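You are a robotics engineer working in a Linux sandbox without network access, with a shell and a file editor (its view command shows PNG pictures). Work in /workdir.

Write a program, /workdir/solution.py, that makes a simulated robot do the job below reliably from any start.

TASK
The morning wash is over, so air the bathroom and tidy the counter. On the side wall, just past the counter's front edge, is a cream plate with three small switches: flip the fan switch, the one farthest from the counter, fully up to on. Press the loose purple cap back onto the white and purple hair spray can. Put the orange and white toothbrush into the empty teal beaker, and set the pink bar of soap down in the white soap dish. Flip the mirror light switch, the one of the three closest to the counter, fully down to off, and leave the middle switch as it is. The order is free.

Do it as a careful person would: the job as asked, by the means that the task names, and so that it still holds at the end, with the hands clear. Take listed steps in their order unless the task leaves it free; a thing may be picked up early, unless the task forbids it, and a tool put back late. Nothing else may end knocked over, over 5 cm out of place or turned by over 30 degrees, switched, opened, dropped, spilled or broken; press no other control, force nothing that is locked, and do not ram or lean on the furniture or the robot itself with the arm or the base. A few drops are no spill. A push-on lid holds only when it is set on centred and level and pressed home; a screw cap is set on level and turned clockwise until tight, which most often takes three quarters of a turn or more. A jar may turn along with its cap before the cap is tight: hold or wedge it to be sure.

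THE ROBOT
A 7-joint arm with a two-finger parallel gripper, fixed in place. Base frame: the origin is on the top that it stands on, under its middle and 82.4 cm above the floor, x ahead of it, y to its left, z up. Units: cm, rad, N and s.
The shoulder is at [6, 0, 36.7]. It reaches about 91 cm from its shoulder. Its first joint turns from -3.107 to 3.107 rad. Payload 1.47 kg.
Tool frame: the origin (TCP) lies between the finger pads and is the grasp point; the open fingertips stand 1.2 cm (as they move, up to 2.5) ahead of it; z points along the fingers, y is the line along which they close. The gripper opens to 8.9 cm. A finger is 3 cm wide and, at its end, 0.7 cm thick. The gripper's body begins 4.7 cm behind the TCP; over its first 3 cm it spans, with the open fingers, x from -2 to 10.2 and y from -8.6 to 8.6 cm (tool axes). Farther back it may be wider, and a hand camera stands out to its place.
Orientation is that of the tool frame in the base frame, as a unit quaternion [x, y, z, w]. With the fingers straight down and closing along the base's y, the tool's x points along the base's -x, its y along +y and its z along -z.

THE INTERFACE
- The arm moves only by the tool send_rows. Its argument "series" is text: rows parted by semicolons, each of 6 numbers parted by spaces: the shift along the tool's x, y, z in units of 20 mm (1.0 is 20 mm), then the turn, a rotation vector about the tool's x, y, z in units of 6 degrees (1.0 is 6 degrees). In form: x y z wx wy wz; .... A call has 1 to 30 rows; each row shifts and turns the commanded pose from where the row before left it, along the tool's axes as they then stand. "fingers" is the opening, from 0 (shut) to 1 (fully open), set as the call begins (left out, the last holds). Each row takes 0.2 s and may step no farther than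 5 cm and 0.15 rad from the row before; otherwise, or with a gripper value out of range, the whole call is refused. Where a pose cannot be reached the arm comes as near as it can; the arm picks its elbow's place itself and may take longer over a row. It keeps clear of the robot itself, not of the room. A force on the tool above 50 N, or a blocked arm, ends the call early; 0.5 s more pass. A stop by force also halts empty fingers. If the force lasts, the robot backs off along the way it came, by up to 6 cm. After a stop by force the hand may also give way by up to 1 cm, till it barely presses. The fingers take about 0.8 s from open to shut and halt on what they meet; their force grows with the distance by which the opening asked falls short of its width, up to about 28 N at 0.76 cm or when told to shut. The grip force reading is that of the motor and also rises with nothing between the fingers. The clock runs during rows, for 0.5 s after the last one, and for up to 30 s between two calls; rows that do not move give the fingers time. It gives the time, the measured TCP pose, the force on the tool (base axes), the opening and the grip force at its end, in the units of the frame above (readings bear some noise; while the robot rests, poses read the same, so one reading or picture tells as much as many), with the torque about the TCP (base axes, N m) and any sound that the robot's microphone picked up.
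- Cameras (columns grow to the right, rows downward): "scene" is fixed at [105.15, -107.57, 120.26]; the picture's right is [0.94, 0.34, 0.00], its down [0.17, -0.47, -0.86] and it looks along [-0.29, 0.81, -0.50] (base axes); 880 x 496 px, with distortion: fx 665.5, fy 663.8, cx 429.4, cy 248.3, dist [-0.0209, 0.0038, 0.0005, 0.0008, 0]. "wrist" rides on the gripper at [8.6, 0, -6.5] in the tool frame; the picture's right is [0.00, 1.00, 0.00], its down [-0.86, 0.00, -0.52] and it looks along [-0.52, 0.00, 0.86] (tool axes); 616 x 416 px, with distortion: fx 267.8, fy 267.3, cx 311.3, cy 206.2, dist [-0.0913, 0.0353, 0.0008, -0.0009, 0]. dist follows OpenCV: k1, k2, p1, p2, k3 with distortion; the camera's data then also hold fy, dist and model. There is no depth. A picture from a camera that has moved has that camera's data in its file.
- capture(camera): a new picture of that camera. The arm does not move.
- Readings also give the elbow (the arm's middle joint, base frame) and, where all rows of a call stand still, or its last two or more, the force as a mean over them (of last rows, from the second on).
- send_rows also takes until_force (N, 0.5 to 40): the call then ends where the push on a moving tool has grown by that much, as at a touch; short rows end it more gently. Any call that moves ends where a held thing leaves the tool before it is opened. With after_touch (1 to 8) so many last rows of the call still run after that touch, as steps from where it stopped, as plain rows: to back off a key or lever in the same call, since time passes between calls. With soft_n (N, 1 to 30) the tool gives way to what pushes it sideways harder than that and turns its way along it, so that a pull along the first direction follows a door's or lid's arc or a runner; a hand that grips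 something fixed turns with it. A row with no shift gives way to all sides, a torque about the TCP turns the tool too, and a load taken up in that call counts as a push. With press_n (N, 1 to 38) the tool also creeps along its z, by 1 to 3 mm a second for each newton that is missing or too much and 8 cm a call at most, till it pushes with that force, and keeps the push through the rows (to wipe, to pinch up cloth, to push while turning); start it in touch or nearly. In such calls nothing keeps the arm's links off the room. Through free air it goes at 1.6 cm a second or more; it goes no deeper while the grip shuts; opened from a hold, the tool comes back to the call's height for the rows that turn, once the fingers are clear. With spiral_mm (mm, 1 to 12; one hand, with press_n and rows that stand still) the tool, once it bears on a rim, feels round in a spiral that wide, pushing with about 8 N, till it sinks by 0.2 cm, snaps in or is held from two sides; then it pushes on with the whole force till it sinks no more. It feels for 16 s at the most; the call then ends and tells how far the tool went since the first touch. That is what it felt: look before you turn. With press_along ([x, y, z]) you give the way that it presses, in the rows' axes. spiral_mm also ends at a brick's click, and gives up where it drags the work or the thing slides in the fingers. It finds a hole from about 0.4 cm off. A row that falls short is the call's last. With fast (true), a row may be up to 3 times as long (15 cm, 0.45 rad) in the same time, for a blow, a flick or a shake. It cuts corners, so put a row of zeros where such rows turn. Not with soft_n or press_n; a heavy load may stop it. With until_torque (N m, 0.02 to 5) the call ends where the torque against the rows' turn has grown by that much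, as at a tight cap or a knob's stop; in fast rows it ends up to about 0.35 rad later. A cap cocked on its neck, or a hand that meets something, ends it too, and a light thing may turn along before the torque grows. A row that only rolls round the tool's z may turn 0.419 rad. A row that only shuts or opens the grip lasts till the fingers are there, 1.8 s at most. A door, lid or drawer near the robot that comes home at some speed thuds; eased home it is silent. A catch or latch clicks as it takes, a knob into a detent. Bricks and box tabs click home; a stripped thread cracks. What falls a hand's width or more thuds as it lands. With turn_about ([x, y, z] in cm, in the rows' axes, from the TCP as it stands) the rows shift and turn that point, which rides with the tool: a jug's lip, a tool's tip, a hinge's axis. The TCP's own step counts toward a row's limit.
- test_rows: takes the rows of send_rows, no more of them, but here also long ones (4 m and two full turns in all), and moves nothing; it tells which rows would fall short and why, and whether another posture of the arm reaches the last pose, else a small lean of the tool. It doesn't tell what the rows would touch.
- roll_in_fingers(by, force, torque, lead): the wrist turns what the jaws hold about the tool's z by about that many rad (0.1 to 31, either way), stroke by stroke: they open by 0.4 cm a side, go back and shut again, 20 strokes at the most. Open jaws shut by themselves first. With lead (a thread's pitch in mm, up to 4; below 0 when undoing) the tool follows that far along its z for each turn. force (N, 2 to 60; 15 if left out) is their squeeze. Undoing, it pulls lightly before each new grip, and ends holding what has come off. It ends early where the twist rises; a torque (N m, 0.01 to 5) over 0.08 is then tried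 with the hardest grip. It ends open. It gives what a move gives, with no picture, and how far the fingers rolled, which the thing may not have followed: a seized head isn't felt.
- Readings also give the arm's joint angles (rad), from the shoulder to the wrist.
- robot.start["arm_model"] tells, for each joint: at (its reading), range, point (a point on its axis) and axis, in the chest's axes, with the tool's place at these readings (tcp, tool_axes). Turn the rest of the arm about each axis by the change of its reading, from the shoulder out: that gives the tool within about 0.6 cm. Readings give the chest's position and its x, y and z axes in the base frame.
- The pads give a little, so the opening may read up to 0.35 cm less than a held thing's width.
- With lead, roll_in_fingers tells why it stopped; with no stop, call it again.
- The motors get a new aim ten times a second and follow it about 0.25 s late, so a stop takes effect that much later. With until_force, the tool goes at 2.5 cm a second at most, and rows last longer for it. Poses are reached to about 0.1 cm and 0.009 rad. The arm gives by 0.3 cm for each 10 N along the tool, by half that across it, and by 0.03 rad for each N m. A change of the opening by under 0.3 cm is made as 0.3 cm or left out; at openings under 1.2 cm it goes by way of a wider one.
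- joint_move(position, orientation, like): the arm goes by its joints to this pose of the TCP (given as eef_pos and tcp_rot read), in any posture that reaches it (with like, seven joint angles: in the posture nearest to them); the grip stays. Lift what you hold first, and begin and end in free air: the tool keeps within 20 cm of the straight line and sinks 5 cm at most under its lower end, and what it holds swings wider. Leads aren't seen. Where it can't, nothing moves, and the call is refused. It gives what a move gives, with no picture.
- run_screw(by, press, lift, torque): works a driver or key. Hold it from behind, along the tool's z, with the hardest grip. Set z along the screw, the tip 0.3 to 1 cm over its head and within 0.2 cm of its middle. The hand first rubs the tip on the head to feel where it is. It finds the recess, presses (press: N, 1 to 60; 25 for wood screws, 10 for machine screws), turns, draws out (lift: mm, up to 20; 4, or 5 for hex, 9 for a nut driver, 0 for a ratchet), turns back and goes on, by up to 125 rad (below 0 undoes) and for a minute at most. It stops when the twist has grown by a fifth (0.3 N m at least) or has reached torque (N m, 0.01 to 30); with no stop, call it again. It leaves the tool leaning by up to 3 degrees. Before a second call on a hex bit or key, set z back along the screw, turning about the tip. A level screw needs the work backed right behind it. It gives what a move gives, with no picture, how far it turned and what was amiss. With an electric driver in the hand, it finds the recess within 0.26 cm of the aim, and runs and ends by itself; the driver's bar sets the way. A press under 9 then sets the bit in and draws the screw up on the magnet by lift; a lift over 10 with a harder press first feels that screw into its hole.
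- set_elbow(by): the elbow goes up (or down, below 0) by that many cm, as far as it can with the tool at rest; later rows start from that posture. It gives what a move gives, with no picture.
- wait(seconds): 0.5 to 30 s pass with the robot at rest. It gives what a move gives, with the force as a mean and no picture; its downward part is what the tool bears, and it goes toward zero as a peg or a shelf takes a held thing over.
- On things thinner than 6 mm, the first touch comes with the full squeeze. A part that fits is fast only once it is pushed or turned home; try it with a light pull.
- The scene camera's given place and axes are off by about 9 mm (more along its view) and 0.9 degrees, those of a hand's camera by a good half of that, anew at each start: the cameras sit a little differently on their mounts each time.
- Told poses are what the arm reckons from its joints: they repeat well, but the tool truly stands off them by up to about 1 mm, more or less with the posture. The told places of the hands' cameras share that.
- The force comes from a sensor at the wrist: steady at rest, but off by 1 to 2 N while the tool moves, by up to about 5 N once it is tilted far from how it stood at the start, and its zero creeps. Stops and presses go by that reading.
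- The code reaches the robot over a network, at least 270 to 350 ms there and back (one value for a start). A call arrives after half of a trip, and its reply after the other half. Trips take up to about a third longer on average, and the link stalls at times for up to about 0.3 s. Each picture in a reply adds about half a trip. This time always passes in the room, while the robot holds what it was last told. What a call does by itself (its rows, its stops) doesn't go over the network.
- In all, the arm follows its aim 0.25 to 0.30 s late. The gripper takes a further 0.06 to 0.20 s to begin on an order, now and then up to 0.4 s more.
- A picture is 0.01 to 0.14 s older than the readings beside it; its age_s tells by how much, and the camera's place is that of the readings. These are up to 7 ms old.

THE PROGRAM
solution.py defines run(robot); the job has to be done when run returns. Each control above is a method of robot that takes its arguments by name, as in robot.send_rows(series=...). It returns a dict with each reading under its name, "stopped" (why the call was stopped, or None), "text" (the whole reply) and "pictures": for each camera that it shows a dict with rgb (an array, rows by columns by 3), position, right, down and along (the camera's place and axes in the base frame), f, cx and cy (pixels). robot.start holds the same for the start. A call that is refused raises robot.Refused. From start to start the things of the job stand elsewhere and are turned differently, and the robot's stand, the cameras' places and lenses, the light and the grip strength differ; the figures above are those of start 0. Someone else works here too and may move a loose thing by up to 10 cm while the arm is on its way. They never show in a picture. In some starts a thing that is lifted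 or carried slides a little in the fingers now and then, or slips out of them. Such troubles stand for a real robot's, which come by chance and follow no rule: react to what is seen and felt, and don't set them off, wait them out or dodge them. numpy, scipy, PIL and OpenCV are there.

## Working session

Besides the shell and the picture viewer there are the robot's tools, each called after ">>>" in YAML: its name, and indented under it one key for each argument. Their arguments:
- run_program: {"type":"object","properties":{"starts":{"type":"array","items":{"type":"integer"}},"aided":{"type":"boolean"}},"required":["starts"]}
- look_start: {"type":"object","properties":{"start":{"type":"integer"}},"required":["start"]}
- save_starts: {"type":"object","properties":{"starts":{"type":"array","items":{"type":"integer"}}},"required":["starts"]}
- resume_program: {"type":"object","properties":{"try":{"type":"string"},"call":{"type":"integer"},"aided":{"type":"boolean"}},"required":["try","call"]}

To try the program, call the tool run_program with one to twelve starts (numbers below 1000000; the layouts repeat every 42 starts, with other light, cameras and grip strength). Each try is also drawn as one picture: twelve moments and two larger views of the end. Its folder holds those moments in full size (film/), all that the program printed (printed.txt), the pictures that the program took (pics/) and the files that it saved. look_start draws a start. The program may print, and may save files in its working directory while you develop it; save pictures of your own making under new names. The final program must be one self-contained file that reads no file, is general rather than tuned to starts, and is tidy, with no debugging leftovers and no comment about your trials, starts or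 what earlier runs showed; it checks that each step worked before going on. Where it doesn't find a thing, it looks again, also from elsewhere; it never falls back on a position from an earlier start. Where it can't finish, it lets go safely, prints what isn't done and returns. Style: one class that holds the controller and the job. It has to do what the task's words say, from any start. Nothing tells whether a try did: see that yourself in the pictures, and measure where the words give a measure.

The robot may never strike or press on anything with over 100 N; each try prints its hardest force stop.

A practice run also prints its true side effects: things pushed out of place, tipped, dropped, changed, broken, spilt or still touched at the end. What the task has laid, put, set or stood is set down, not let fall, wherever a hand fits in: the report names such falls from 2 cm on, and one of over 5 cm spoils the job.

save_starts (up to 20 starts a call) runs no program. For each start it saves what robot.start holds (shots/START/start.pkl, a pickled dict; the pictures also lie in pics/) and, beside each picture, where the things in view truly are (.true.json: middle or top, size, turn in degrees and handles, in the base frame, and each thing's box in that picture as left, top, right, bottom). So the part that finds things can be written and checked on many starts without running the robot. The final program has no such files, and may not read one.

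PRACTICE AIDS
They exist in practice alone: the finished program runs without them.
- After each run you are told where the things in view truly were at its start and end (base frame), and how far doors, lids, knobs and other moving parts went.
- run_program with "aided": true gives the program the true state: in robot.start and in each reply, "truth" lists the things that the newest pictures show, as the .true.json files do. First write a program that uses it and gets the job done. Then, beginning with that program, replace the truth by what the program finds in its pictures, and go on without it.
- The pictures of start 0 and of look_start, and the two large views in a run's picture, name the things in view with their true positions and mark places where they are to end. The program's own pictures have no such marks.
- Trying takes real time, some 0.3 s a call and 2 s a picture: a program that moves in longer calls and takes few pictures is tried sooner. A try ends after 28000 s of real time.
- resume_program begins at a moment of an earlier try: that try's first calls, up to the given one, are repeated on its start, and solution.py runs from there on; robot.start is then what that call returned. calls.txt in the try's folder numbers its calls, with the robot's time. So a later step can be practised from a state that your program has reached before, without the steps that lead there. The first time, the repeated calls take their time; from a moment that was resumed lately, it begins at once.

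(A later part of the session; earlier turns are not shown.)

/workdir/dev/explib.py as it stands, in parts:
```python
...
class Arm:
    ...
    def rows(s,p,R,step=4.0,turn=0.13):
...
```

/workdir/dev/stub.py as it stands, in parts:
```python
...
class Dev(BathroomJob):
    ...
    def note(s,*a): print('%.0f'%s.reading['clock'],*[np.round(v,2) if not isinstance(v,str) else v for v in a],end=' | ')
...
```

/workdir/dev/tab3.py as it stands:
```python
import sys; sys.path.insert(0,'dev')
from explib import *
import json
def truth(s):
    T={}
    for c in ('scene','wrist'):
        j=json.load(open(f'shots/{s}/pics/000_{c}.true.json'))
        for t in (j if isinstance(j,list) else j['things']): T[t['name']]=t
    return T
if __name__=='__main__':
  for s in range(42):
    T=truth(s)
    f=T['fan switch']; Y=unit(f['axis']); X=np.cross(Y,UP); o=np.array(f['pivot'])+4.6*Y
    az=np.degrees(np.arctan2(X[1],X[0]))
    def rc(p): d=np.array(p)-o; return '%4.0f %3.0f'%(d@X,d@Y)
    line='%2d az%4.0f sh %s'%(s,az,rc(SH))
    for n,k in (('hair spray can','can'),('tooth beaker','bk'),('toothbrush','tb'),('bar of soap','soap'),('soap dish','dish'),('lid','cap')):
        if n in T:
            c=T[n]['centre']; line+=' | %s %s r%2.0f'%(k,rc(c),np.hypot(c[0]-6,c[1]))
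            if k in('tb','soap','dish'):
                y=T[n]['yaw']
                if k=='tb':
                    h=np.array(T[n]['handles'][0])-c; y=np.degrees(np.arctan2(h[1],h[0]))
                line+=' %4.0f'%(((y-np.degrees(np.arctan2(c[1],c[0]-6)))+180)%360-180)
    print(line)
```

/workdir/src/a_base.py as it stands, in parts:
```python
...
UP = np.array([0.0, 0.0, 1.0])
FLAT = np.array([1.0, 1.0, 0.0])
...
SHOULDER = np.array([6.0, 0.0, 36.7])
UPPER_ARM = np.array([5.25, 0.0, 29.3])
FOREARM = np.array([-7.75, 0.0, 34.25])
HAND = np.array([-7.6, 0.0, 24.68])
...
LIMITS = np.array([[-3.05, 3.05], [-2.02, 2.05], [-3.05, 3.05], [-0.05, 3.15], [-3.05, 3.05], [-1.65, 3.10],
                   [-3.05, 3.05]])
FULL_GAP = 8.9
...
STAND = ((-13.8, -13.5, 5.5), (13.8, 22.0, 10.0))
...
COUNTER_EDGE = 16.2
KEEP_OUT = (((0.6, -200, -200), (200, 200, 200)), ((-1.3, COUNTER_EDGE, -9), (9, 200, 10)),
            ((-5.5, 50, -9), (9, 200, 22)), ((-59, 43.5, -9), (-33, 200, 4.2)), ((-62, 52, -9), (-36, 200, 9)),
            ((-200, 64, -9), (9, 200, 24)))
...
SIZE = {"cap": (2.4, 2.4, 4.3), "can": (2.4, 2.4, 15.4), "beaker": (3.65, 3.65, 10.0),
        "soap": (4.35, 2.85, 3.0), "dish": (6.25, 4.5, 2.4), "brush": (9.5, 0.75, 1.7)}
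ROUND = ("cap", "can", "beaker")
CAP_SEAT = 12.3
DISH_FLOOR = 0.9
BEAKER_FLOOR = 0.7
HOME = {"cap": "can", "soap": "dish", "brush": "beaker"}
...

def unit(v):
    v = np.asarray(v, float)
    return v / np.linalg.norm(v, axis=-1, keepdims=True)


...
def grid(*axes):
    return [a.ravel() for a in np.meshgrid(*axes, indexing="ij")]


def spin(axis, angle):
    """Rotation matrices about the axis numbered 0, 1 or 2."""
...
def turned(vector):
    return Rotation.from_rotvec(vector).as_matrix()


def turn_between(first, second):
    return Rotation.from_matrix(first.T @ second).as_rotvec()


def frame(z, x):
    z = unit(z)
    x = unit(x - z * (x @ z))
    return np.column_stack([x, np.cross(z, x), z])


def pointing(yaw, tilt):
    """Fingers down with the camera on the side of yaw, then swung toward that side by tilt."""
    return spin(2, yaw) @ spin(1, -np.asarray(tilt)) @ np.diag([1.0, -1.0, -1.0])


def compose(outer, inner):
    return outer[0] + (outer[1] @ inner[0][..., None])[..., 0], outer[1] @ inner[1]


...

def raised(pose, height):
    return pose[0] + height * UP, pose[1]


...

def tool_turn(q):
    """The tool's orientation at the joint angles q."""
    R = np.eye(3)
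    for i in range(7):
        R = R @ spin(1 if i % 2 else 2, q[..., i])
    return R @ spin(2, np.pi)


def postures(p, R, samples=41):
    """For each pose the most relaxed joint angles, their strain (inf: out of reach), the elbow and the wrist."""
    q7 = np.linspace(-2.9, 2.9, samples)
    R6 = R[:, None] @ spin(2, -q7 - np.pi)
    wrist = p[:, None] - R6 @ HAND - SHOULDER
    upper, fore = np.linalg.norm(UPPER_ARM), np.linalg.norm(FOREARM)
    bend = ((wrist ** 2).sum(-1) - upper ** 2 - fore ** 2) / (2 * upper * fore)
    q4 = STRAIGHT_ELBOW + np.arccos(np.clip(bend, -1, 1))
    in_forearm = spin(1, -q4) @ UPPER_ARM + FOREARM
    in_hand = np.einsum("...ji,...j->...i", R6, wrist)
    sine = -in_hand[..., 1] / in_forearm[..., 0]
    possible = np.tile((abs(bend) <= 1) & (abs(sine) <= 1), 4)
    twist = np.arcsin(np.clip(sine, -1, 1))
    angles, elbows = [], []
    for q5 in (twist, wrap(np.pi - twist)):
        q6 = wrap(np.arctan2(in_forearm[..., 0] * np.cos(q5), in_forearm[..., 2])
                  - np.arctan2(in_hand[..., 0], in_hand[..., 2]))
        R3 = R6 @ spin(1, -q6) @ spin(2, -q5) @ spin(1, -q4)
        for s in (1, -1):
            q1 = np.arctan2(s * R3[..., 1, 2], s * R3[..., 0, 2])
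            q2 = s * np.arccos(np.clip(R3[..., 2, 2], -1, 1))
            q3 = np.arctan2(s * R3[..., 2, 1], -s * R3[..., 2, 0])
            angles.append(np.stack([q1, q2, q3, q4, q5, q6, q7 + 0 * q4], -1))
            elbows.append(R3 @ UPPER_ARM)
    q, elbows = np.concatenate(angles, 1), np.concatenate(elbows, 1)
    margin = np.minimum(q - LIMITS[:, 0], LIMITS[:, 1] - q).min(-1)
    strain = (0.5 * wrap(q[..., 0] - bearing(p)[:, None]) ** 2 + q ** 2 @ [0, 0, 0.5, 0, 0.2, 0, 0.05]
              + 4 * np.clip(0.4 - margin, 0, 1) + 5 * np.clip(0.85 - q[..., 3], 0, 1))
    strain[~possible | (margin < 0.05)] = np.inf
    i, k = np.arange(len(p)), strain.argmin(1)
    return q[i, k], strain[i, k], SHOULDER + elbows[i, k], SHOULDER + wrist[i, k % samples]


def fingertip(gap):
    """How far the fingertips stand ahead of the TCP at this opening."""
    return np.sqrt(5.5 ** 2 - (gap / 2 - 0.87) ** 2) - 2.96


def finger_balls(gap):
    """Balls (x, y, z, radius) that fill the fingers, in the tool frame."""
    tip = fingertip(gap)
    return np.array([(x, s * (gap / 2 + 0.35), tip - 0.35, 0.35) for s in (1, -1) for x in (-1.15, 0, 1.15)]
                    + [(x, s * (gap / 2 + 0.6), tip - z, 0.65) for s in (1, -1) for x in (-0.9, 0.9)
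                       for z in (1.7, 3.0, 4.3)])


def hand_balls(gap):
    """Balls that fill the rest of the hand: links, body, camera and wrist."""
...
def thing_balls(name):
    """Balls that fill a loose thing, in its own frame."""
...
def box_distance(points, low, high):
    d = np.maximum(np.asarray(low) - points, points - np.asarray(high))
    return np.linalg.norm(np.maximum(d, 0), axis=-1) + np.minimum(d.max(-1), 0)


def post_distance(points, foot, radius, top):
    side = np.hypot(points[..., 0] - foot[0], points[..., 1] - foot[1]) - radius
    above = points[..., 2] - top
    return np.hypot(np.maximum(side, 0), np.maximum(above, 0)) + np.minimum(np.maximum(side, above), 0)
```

View /workdir/view/a.png

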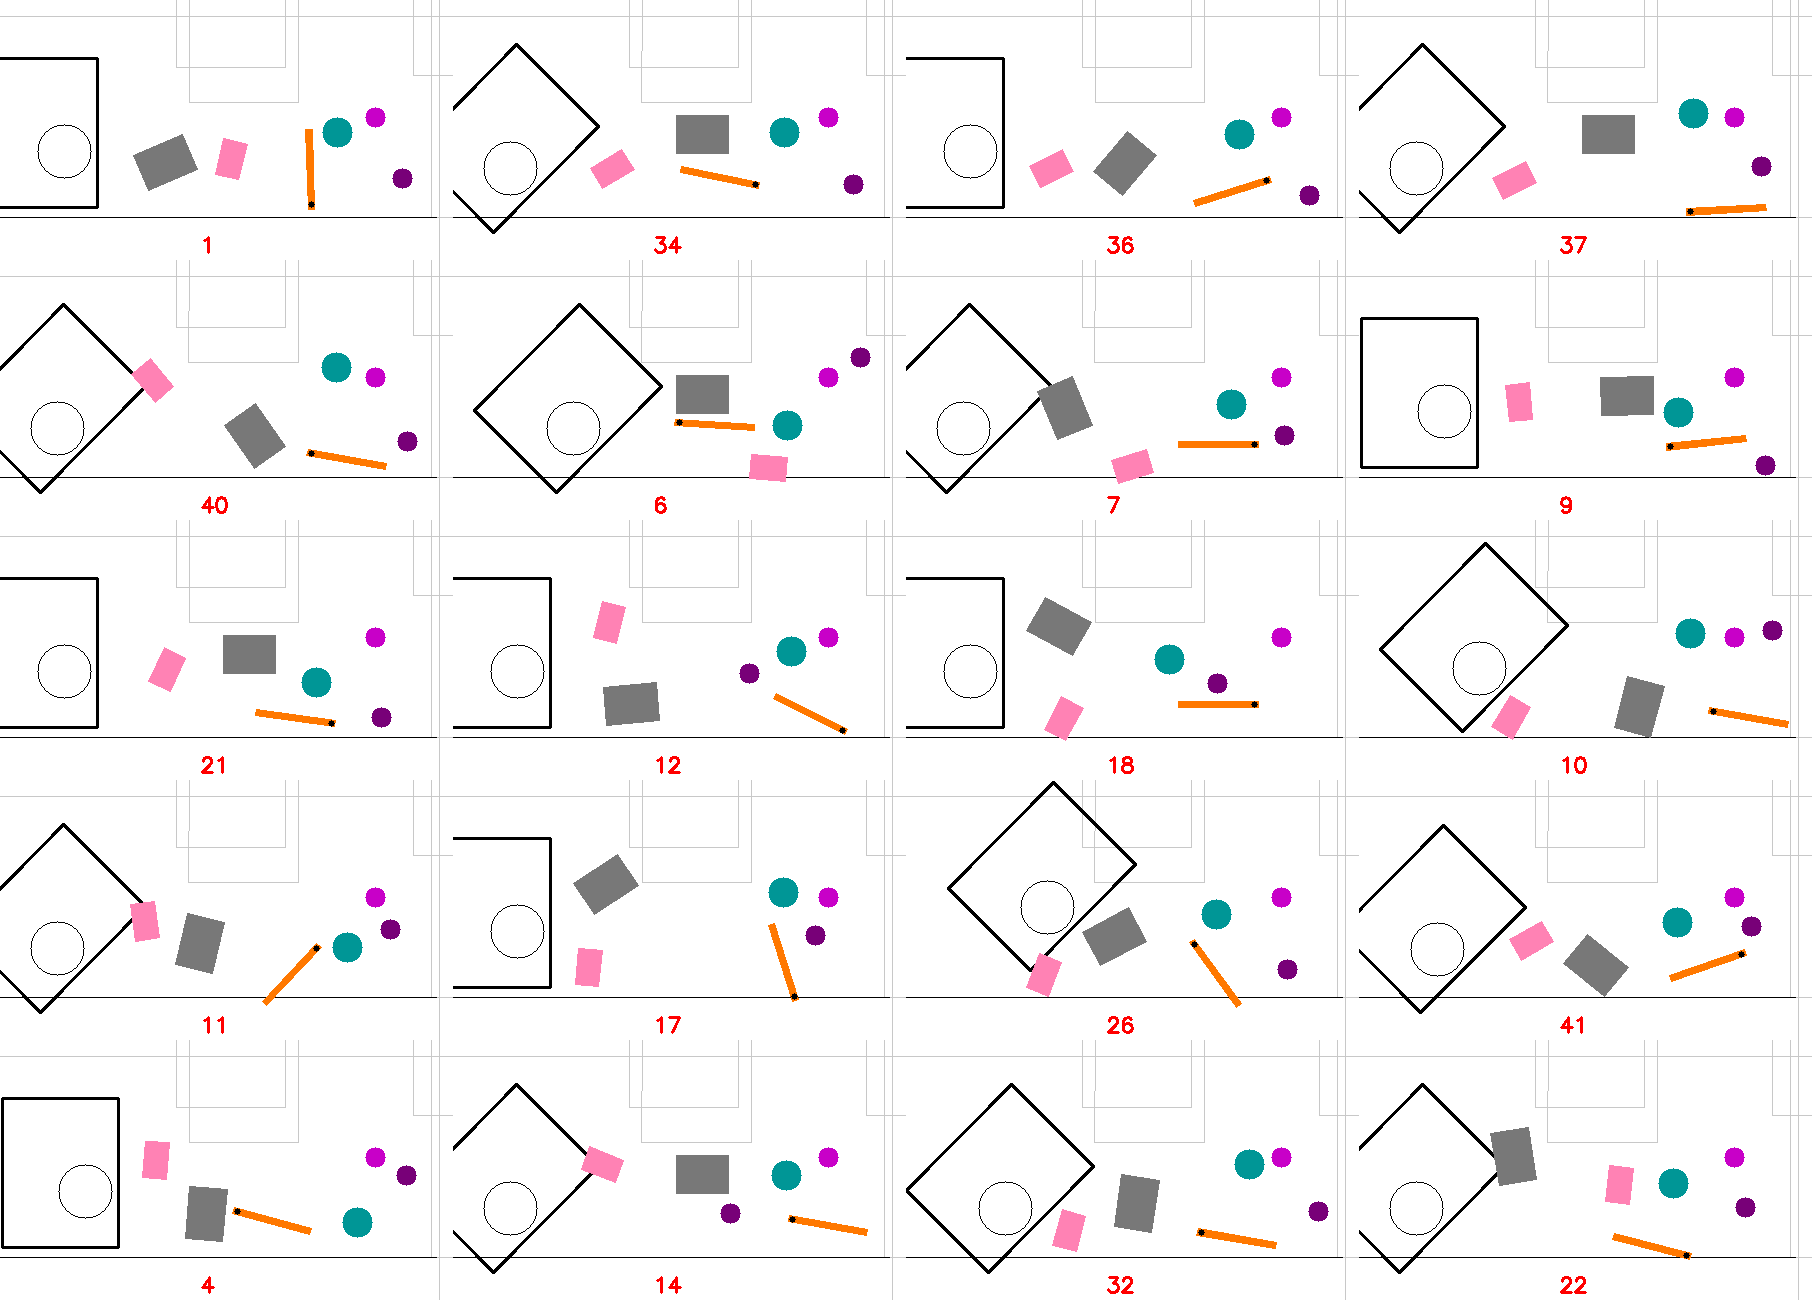

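```bash
cd /workdir && mkdir -p old && cp src/*.py old/ && python3 - <<'E'
s=open('src/a_base.py').read()
a=s.index('def tool_turn(q):'); b=s.index('def postures(')
s=s[:a]+'''def arm_at(q):
    """The tool's position and orientation, the elbow and the wrist at the joint angles q."""
    turns = list(itertools.accumulate((spin(1 if i % 2 else 2, q[..., i]) for i in range(7)), np.matmul))
    elbow = SHOULDER + turns[2] @ UPPER_ARM
    wrist = elbow + turns[3] @ FOREARM
    return wrist + turns[5] @ HAND, turns[6] @ spin(2, np.pi), elbow, wrist


'''+s[b:]
s=s.replace('''"""For each pose the most relaxed joint angles, their strain (inf: out of reach), the elbow and the wrist."""''','''"""For each tool pose the most relaxed joint angles, and their strain (inf: out of reach)."""''')
s=s.replace("    angles, elbows = [], []\n","    angles = []\n").replace("            elbows.append(R3 @ UPPER_ARM)\n","")
s=s.replace("    q, elbows = np.concatenate(angles, 1), np.concatenate(elbows, 1)\n","    q = np.concatenate(angles, 1)\n")
s=s.replace('''    i, k = np.arange(len(p)), strain.argmin(1)
    return q[i, k], strain[i, k], SHOULDER + elbows[i, k], SHOULDER + wrist[i, k % samples]''','''    return q[np.arange(len(p)), strain.argmin(1)], strain.min(1)''')
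a=s.index('BEAKER_FLOOR = 0.7'); b=s.index('def unit(v)')
s=s[:a]+'''BEAKER_FLOOR = 0.4
HOME = {"cap": "can", "soap": "dish", "brush": "beaker"}
# The opening on the way to each thing, and the openings that tell that it is held.
APPROACH_GAP = {"cap": 6.4, "soap": 7.2, "brush": 2.8, "beaker": FULL_GAP}
HELD_GAP = {"cap": (4.1, 5.1), "soap": (4.9, 6.1), "brush": (0.25, 1.7), "beaker": (6.0, 7.6)}
# The hand and its load travel above this height. Things that are to stay are shifted by no more than NUDGE.
CRUISE = 19.0
NUDGE = 3.8


class Setback(Exception):
    """A step went wrong, or things are no longer as they were planned for."""


'''+s[b:]
s=s.replace('''def raised(pose, height):''','''def stacked(poses):
    return tuple(np.array(part) for part in zip(*poses))


def picked(poses, index):
    return poses[0][index], poses[1][index]


def raised(pose, height):''')
s=s.replace("return pose[0] + height * UP, pose[1]","return pose[0] + np.multiply.outer(height, UP), pose[1]")
open('src/a_base.py','w').write(s)
E
cat > src/c_arm.py <<'E'


class BathroomJob:
    """Holds the robot's controller, what is known of the room, and the steps of the job."""

    def __init__(self, robot):
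        self.robot = robot
        self.reading = robot.start
        self.mount_error = np.zeros(6)
        self.room = None
        self.switch_height = None
        self.things = {}
        self.nudged = set()
        self.held = None
        self.grip = None

    # ---- The arm ----

    @property
    def tool(self):
        return np.array(self.reading["eef_pos"]), Rotation.from_quat(self.reading["tcp_rot"]).as_matrix()

    @property
    def joints(self):
        return np.array(self.reading["joint angles"])

    @property
    def gap(self):
        return self.reading["opening"]

    def command(self, control, **arguments):
        """Give the robot an order; tells whether it was stopped. Notices a held thing that is gone."""
        try:
            self.reading = getattr(self.robot, control)(**arguments)
        except self.robot.Refused as refusal:
            raise Setback(f"the robot refused a move ({refusal})") from None
        name = self.held
        if name and not HELD_GAP[name][0] < self.gap < HELD_GAP[name][1]:
            self.held = None
            del self.things[name]
            raise Setback(f"the {name} slipped out of the fingers")
        return bool(self.reading["stopped"])

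    def rest(self, seconds=0.5):
        """Let the arm settle; gives the mean force on the tool."""
        self.command("wait", seconds=seconds)
        return np.array(self.reading["ft_force"])

    def set_gap(self, gap):
        self.command("send_rows", series="0 0 0 0 0 0", fingers=float(np.clip(gap / FULL_GAP, 0, 1)))
        self.rest()

    def glide(self, *poses, pace=1.5, touch=None, **options):
        """Go straight through the poses, by pace cm a row; tells whether a force stopped the tool."""
        rows, (p0, R0) = [], self.tool
        for p, R in poses:
            turn = turn_between(R0, R)
            count = max(1, int(np.ceil(max(np.linalg.norm(p - p0) / pace, np.linalg.norm(turn) / 0.07))))
            for i in range(count):
                shift = (R0 @ turned(turn * i / count)).T @ (p - p0) / count
                rows.append(" ".join(f"{v:.4f}" for v in np.r_[shift / 2, turn / count / np.radians(6)]))
            p0, R0 = p, R
        if touch:
            options["until_force"] = touch
        stopped = any(self.command("send_rows", series="; ".join(rows[i:i + 30]), **options)
                      for i in range(0, len(rows), 30))
        self.rest()
        return stopped

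    def is_at(self, pose, slack):
        p, R = self.tool
        return np.linalg.norm(p - pose[0]) < slack and np.linalg.norm(turn_between(R, pose[1])) < slack / 8

    def move(self, *poses, pace=0.5, touch=6):
        """Go through the poses without touching anything, and make sure that the last one is reached."""
        if self.glide(*poses, pace=pace, touch=touch):
            raise Setback("the hand met something on its way")
        if not self.is_at(poses[-1], 0.12) and self.is_at(poses[-1], 2.0):
            self.glide(poses[-1], pace=pace, touch=touch)
        if not self.is_at(poses[-1], 0.5):
            raise Setback("the arm fell short of its aim")

    def swing(self, q):
        """Go by the joints to these joint angles."""
        p, R = arm_at(q)[:2]
        if self.command("joint_move", position=p.tolist(), orientation=Rotation.from_matrix(R).as_quat().tolist(),
                        like=q.tolist()):
            raise Setback("the arm was stopped on its way")

    def moving_balls(self):
        """Balls that fill the hand and what it holds, in the tool frame."""
        balls = [finger_balls(self.gap), hand_balls(self.gap)]
        if self.held:
            load = thing_balls(self.held)
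            balls.append(np.c_[self.grip[0] + load[:, :3] @ self.grip[1].T, load[:, 3]])
        return np.vstack(balls)

    def rise(self):
        """Go straight up till the hand and its load are above all that stands on the counter."""
        (p, R), balls = self.tool, self.moving_balls()
        lift = CRUISE - (p[2] + balls[:, :3] @ R[2] - balls[:, 3]).min()
        if lift > 3:
            self.glide(raised(self.tool, 3), pace=0.5, touch=15)
        if lift > 1.5:
            self.glide(raised((p, R), lift))

    def travel(self, goal):
        """Bring the tool, with whatever it holds, to a pose in free air, and the arm into a relaxed posture."""
        end, strain = postures(*stacked([goal]), 121)
        if not np.isfinite(strain[0]):
            raise Setback("a pose is out of reach")
        self.rise()
        for q in self.route(self.joints, end[0]):
            self.swing(q)
        self.rest()

    def route(self, start, end):
        """Postures that lead from start to end. The arm lifts and folds on the way as much as it needs to."""
        t = np.linspace(0, 1, 25)[:, None]
        balls, best = self.moving_balls(), (0.5, None)
        for lift, fold in sorted(zip(*grid((0, 0.1, 0.2, 0.35, 0.5, 0.8), (0, 0.2, 0.5, -0.3))), key=lambda a: a[0] + abs(a[1])):
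            q = start + t * (end - start) + np.sin(np.pi * t) * [0, -lift, 0, fold, 0, 0, 0]
            q = np.clip(q, LIMITS[:, 0], LIMITS[:, 1])
            p, R = arm_at(q)[:2]
            height = (p[:, None, 2] + R[:, 2] @ balls[:, :3].T - balls[:, 3]).min(1)
            room = np.min([self.clearance(p, R, balls, self.others(self.held)), self.arm_clearance(q, {}),
                           height - CRUISE + 5], 0)
            if room.min() > best[0]:
                steps = max(1 + int(abs(end - start).max() / 1.2), 4 if lift or fold else 1)
                best = room.min(), q[np.linspace(0, 24, steps + 1).astype(int)[1:]]
            if room.min() > min(3.0, room[0] - 0.3, room[-1] - 0.3):
                break
        if best[1] is None:
            raise Setback("there is no free way for the arm")
        return best[1]

    # ---- Room to move ----

    def others(self, *names):
        return {name: pose for name, pose in self.things.items() if name not in names}

    def distance(self, points, things):
        """How far points are from the robot's own base, from the fixtures and from the given things."""
        found = [box_distance(points, *STAND), post_distance(points, SHOULDER, 6.5, 42),
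                 post_distance(points, (2, 0), 11, 6)]
        if self.room is not None:
            in_room = (points - self.room[0]) @ self.room[1]
            found += [box_distance(in_room, *box) for box in KEEP_OUT]
        for name, (p, R) in things.items():
            length, width, height = SIZE[name]
            if name in ROUND and R[2, 2] > 0.9:
                found.append(post_distance(points, p, width, p[2] + height))
            else:
                found.append(box_distance((points - p) @ R, (-length, -width, 0), (length, width, height)))
        return np.min(found, 0)

    def clearance(self, p, R, balls, things, floor=True):
        """For each pose, the room that balls riding on it have."""
        points = p[:, None] + balls[:, :3] @ R.transpose(0, 2, 1)
        room = self.distance(points, things)
        return ((np.minimum(room, points[..., 2]) if floor else room) - balls[:, 3]).min(1)

    def arm_clearance(self, q, things):
        """For each posture, the room that wrist and forearm have."""
        elbow, wrist = arm_at(q)[2:]
        forearm = wrist[:, None] + np.linspace(0, 0.6, 4)[:, None] * (elbow - wrist)[:, None]
        return np.minimum(self.distance(forearm, things), forearm[..., 2]).min(1) - 5.5

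    def effort(self, poses, gap, things, lift):
        """How hard it is to come straight down to each tool pose from lift above it; inf where it can't be done."""
        cost, room = np.zeros(len(poses[0])), np.full(len(poses[0]), 9.0)
        ok, below = np.arange(len(cost)), None
        for height in np.linspace(0, 1, 4) ** 2 * lift:
            p, R = raised(picked(poses, ok), height)
            room[ok] = np.min([room[ok], self.clearance(p, R, hand_balls(gap), things),
                               self.clearance(p, R, finger_balls(gap), things, floor=False)], 0)
            if height in (0, lift):
                q, strain = postures(p, R)
                room[ok] = np.minimum(room[ok], self.arm_clearance(q, things))
                if below is None:
                    below = q
                cost[ok] = np.maximum(cost[ok], strain) + 2 * np.clip(abs(q - below[ok]).max(1) - 1.1, 0, 9)
            ok = ok[(room[ok] > 0.4) & np.isfinite(cost[ok])]
        return np.where(room > 0.4, cost + 1.5 * np.clip(2.2 - room, 0, 9) ** 2, np.inf)
E
cat > src/d_plan.py <<'E'

    # ---- Choosing grips and places ----

    @staticmethod
    def holds(name):
        """The tool poses, in the thing's frame, that grip it, and how much each is to be avoided."""
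        if name == "cap":
            tilt, height = grid(np.radians(np.arange(-20, 61, 5)), (4.0, 4.7))
            return (np.outer(height, UP), pointing(0 * tilt, tilt)), 0.5 * tilt ** 2 + 0.6 * (height - 4.0)
        if name == "beaker":
            tilt = np.radians(np.arange(-15, 61, 15))
            return (np.outer(9.3 + 0 * tilt, UP), pointing(0 * tilt, tilt)), 0.5 * tilt ** 2
        if name == "soap":
            along, side, tilt = grid((0.0, 1.2, -1.2), (0.0,), np.radians(np.arange(-24, 49, 8)))
            lowest, gap, avoid = 0.6, 5.6, 1.5 * tilt ** 2 + 0.5 * abs(along)
        else:
            along, side, tilt = grid((-5, -2.5, 0, 3, 4, 5), (0, np.pi), np.radians((-30, -20, 0, 20, 30, 40, 50)))
            lowest, gap, avoid = 0.0, 1.0, 0.5 * tilt ** 2 + 0.3 * (along == 3)
        R = pointing(side, tilt)
        # The pad's spot that is to meet the thing lies toward the corner that hangs lowest.
        spot = np.c_[-np.sign(R[:, 2, 0]) * np.clip(4 * abs(tilt), 0, 1.1), 0 * tilt, 0 * tilt + fingertip(gap) - 0.6 - lowest]
        x = along - (R @ spot[..., None])[:, 0, 0]
        return (np.c_[x, 0 * x, lowest + fingertip(gap) * np.cos(tilt) + 1.5 * abs(np.sin(tilt))], R), avoid

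    @staticmethod
    def alike(name, pose):
        """The poses that leave a thing looking as it does in this one."""
        yaw = np.arange(0, 2 * np.pi, np.pi / 18 if name in ROUND else 2 * np.pi if name == "brush" else np.pi)
        return np.tile(pose[0], (len(yaw), 1)), pose[1] @ spin(2, yaw)

    @staticmethod
    def nearest_alike(name, pose, wanted):
        """The pose that looks like this one and is turned most nearly as wanted."""
        R = pose[1].T @ wanted
        yaw = np.arctan2(R[1, 0] - R[0, 1], R[0, 0] + R[1, 1])
        yaw = yaw if name in ROUND else 0 if name == "brush" else np.pi * np.round(yaw / np.pi)
        return pose[0], pose[1] @ spin(2, yaw)

    def homes(self, name, things):
        """The poses in which a thing is put away."""
        if name == "cap":
            return self.alike(name, raised(things["can"], CAP_SEAT))
        if name == "soap":
            return self.alike(name, raised(things["dish"], DISH_FLOOR))
        lean, yaw = grid((-0.2, 0.0, 0.2), np.arange(18) * np.pi / 9)
        R = spin(2, yaw) @ spin(1, lean - np.pi / 2)
        foot = things["beaker"][0] + BEAKER_FLOOR * UP - 4 * R[:, :, 0] * FLAT
        return foot + R @ [SIZE["brush"][0], 0, -0.5], R

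    def handling(self, name, things, poses, holds, home=False):
        """How hard it is to take or leave a thing with each of the holds (rows) at each of the poses (columns)."""
        around = {other: pose for other, pose in things.items() if other != name}
        beside = {other: pose for other, pose in around.items() if not home or other != HOME[name]}
        h, i = grid(np.arange(len(holds[0])), np.arange(len(poses[0])))
        tools = compose(picked(poses, i), picked(holds, h))
        cost = self.effort(tools, APPROACH_GAP[name], around if name == "brush" else beside,
                           CRUISE - CAP_SEAT * (home and name == "cap"))
        return (cost + 0.5 * (1 + tools[1][:, 2, 2]) ** 2).reshape(len(holds[0]), -1)

    def homing(self, name, things):
        """For each hold, how hard it is to put the thing away with it."""
        holds, cost = self.holds(name)
        if name == "brush":
            cost = np.where(holds[0][:, 0] + 1.8 * holds[1][:, 0, 2] > 2.2, cost, np.inf)
        ok = np.isfinite(cost)
        cost[ok] += self.handling(name, things, self.homes(name, things), picked(holds, ok), True).min(1)
        return cost

    def picking(self, name, things):
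        """For each hold, how hard it is to take the thing with it, and the thing's pose that goes with that."""
        starts = self.alike(name, things[name])
        cost = self.handling(name, things, starts, self.holds(name)[0])
        return cost.min(1), picked(starts, cost.argmin(1))

    def fits(self, name, poses, things):
        """The room that a thing has in each pose on the counter: from the others, and from the counter's edge."""
        around = {other: pose for other, pose in things.items() if other != name}
        from_edge = (poses[0] - self.room[0]) @ self.room[1][:, 1] - COUNTER_EDGE
        return np.minimum(self.clearance(*poses, thing_balls(name), around, floor=False), from_edge - 3.5)

    def free_spots(self, name):
        """Poses in which a thing could be laid down, at the few most open spots of the counter."""
        x, y = grid(np.arange(-80, -5, 2.0), np.arange(COUNTER_EDGE + 6, 52, 2.0))
        p = self.room[0] + np.c_[x, y, 0 * x] @ self.room[1].T
        radius = np.linalg.norm((p - SHOULDER) * FLAT, axis=1)
        worth = (np.minimum(self.distance(p + UP, self.others(name)), 7) + np.minimum(y - COUNTER_EDGE, 12) / 2
                 + np.minimum(self.distance(p + 9 * UP, self.others(name)), 13) - abs(radius - 48) / 6)
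        spots = []
        for _ in range(3):
            spots.append(p[worth.argmax()])
            worth[np.linalg.norm(p - spots[-1], axis=1) < 9] = -np.inf
        i, yaw = grid(np.arange(3), np.arange(18) * np.pi / 9)
        poses = np.array(spots)[i], spin(2, yaw)
        return picked(poses, self.fits(name, poses, self.things) > 1.2)

    def shifts(self, name, lengths):
        """The poses to which a thing can be slid by one of these lengths, those in the open first."""
        start = self.things[name]
        length, angle = grid(lengths, np.arange(16) * np.pi / 8)
        steps = length[:, None] * spin(2, angle)[:, :, 0]
        R = np.tile(start[1], (len(steps), 1, 1))
        room = np.min([self.fits(name, (start[0] + share * steps, R), self.things) for share in (0.35, 0.7, 1)], 0)
        ok = room > min(0.6, self.fits(name, stacked([start]), self.things)[0])
        return list(zip(start[0] + steps[ok], R[ok]))

    def dragging(self, name, goal):
        """How hard it is to drag a flat thing to the goal under the shut fingers, and their pose in its frame."""
        along, yaw, tilt = grid((0, -2, 2), np.arange(12) * np.pi / 6, (0, 0.35, 0.7, -0.35, -0.7))
        R = pointing(yaw, tilt)
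        edge = np.c_[-1.5 * np.sign(tilt), 0 * tilt, fingertip(0) + 0 * tilt]
        top = DISH_FLOOR if name == "dish" else SIZE[name][2]
        holds = np.c_[along, 0 * along, top + 0 * along] - (R @ edge[..., None])[..., 0], R
        cost = 0.2 * abs(along) + 0.5 * tilt ** 2
        for pose in (self.things[name], goal):
            cost = cost + self.effort(compose(pose, holds), 0, self.others(name), CRUISE)
        return cost.min(), picked(holds, cost.argmin())

    def plan(self, name):
        """The next move toward putting a thing away, as (what to do, to which thing, its pose, the hold, the goal).

        Where the thing or its home is hemmed in, the move only makes room.
        """
        holds, avoid = self.holds(name)
        picking, starts = self.picking(name, self.things)
        homing = self.homing(name, self.things)
        h = (picking + homing).argmin()
        cost, best = picking[h] + homing[h], (self.put_home, name, picked(starts, h), picked(holds, h), None)
        if cost > 6 and np.isfinite(picking.min()) and np.isfinite(homing.min()):
            spots = self.free_spots(name)
            there = self.handling(name, self.things, spots, holds)
            total = (picking + avoid)[:, None] + there + (there + homing[:, None]).min(0) + 1
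            if total.size and total.min() < cost:
                h, s = np.unravel_index(total.argmin(), total.shape)
                cost, best = total.min(), (self.lay_down, name, picked(starts, h), picked(holds, h), picked(spots, s))
        for other in ("soap", "dish") if name == "soap" else ("beaker",):
            if cost < 9 or other in self.nudged or other not in self.things:
                continue
            options = []
            for goal in self.shifts(other, (5, 9, 13) if other == name else (NUDGE,)):
                things = {**self.things, other: goal}
                after = self.picking(name, things)[0] + (self.homing(name, things) if other == "dish" else homing)
                options.append((after.min() + 0.15 * np.linalg.norm(goal[0] - self.things[other][0]) + 2, goal))
            for after, goal in sorted(options, key=lambda option: option[0])[:3]:
                if after < cost:
                    extra, move = self.shifting(other, goal)
                    if after + extra / 2 < cost:
                        cost, best = after + extra / 2, move
        self.note("plan", name, best[0].__name__, best[1], cost)
        if not np.isfinite(cost):
            raise Setback(f"the hand has no room to bring the {name} to the {HOME[name]}")
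        return best

    def shifting(self, name, goal):
        """How hard it is to shift a thing along the counter to the goal, and the move that does it."""
        if name not in ROUND:
            cost, hold = self.dragging(name, goal)
            return cost, (self.drag, name, self.things[name], hold, goal)
        holds, avoid = self.holds(name)
        starts, goals = self.alike(name, self.things[name]), self.alike(name, goal)
        cost = avoid[:, None] + sum(self.handling(name, self.things, poses, holds) for poses in (starts, goals))
        h, i = np.unravel_index(cost.argmin(), cost.shape)
        return cost.min(), (self.slide, name, picked(starts, i), picked(holds, h), picked(goals, i))
E
cat > dev/tp.py <<'E'
import sys,time; sys.path.insert(0,'dev')
exec(''.join(open(f'/workdir/src/{f}.py').read() for f in ('a_base','c_arm','d_plan','e_job')))
from tab3 import truth
np.set_printoptions(precision=2,suppress=True,linewidth=170)
NAMES={'hair spray can':'can','tooth beaker':'beaker','toothbrush':'brush','bar of soap':'soap','soap dish':'dish'}
def job(st):
    class R: start={}
    j=BathroomJob(R); T=truth(st); f=T['fan switch']; Y=unit(f['axis']); X=np.cross(Y,UP); o=(np.array(f['pivot'])+4.6*Y)*FLAT
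    j.room=(o,np.column_stack([X,Y,UP])); j.switch_height=32.6
    for n,k in NAMES.items(): j.things[k]=(np.array(T[n]['centre'])*FLAT,spin(2,np.radians(T[n]['yaw'])))
    j.things['cap']=(o-14.6*X+40*Y,np.eye(3)); j.notes=[]; j.note=lambda *a:j.notes.append(a); return j
def sim(j):
    line=''
    for n in ('soap','cap','brush'):
        line+=' | '+n; t=time.time()
        for _ in range(4):
            try: do,m,s,h,g=j.plan(n)
            except Setback: line+=' NONE'; break
            line+=' %s%.1f'%('' if g is None else do.__name__+':'+m+':',j.notes[-1][-1])
            if g is None:
                j.things[n]=picked(j.homes(n,j.things),0); break
            j.things[m]=g
            if m!=n: j.nudged.add(m)
        if time.time()-t>4: line+=' (%.0fs)'%(time.time()-t)
    return line
if __name__=='__main__':
  for st in map(int,sys.argv[1:]) if sys.argv[1:] else range(42): print('%2d'%st+sim(job(st)),flush=True)
E
cat > src/e_job.py <<'E'
    def put_home(self): pass
    def lay_down(self): pass
    def drag(self): pass
    def slide(self): pass
E
(python3 dev/tp.py $(seq 0 20) > /tmp/a.txt 2>&1 & python3 dev/tp.py $(seq 21 41) > /tmp/b.txt 2>&1; wait); cat /tmp/a.txt /tmp/b.txt
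```

```text
 0 | soap 1.2 | cap 0.1 | brush 0.3
 1 | soap 0.6 | cap lay_down:cap:2.6 0.2 | brush 0.3
 2 | soap 0.8 | cap 0.2 | brush 1.1
 3 | soap 3.6 | cap 0.9 | brush 1.2
 4 | soap 3.3 | cap 0.3 | brush 0.5
 5 | soap 1.4 | cap 0.0 | brush 0.9
 6 | soap 2.0 | cap 0.3 | brush lay_down:brush:3.4 0.4
 7 | soap 0.7 | cap 0.1 | brush lay_down:brush:1.4 0.3
 8 | soap 1.7 | cap 0.2 | brush 0.2
 9 | soap 4.6 | cap 0.2 | brush lay_down:brush:1.5 0.3
10 | soap drag:soap:4.8 1.9 | cap 0.9 | brush 0.3
11 | soap drag:soap:4.9 1.4 | cap 0.2 | brush 1.2
12 | soap 1.6 | cap 1.5 | brush 3.8
13 | soap 0.2 | cap 1.3 | brush 0.2
14 | soap 4.1 | cap 2.0 | brush 1.4
15 | soap 0.4 | cap 0.1 | brush 0.2
16 | soap 0.8 | cap 0.0 | brush 0.3
17 | soap 4.2 | cap 1.5 | brush 0.5
18 | soap 1.1 | cap 0.0 | brush lay_down:brush:3.2 0.8
19 | soap 0.5 | cap 1.6 | brush 0.5
20 | soap 1.4 | cap 0.0 | brush lay_down:brush:1.7 0.3
21 | soap 0.7 | cap 0.0 | brush 5.0
22 | soap drag:dish:5.4 1.7 | cap 0.1 | brush 0.6
23 | soap 0.1 | cap 0.0 | brush 3.8
24 | soap 0.2 | cap 0.0 | brush 2.8
25 | soap 0.4 | cap 0.0 | brush 1.6
26 | soap drag:soap:5.6 2.4 | cap 0.0 | brush 0.7
27 | soap 1.0 | cap 0.3 | brush 0.4
28 | soap 1.1 | cap 0.0 | brush 0.5
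29 | soap 0.6 | cap 0.0 | brush 0.9
30 | soap 0.5 | cap 0.8 | brush 0.8
31 | soap 1.7 | cap 0.0 | brush 0.8
32 | soap 6.0 | cap 2.3 | brush 0.4
33 | soap 0.7 | cap 0.2 | brush 0.4
34 | soap 0.4 | cap lay_down:cap:3.4 0.2 | brush 0.3
35 | soap 2.5 | cap 0.0 | brush 1.0
36 | soap 1.0 | cap 5.6 | brush 0.4
37 | soap 0.4 | cap lay_down:cap:4.8 0.2 | brush 0.5
38 | soap 0.7 | cap 0.0 | brush 0.5
39 | soap 1.7 | cap 0.0 | brush 1.2
40 | soap drag:soap:4.3 0.4 | cap lay_down:cap:4.9 0.2 | brush 0.5
41 | soap drag:soap:3.6 0.6 | cap 0.5 | brush 1.3
```

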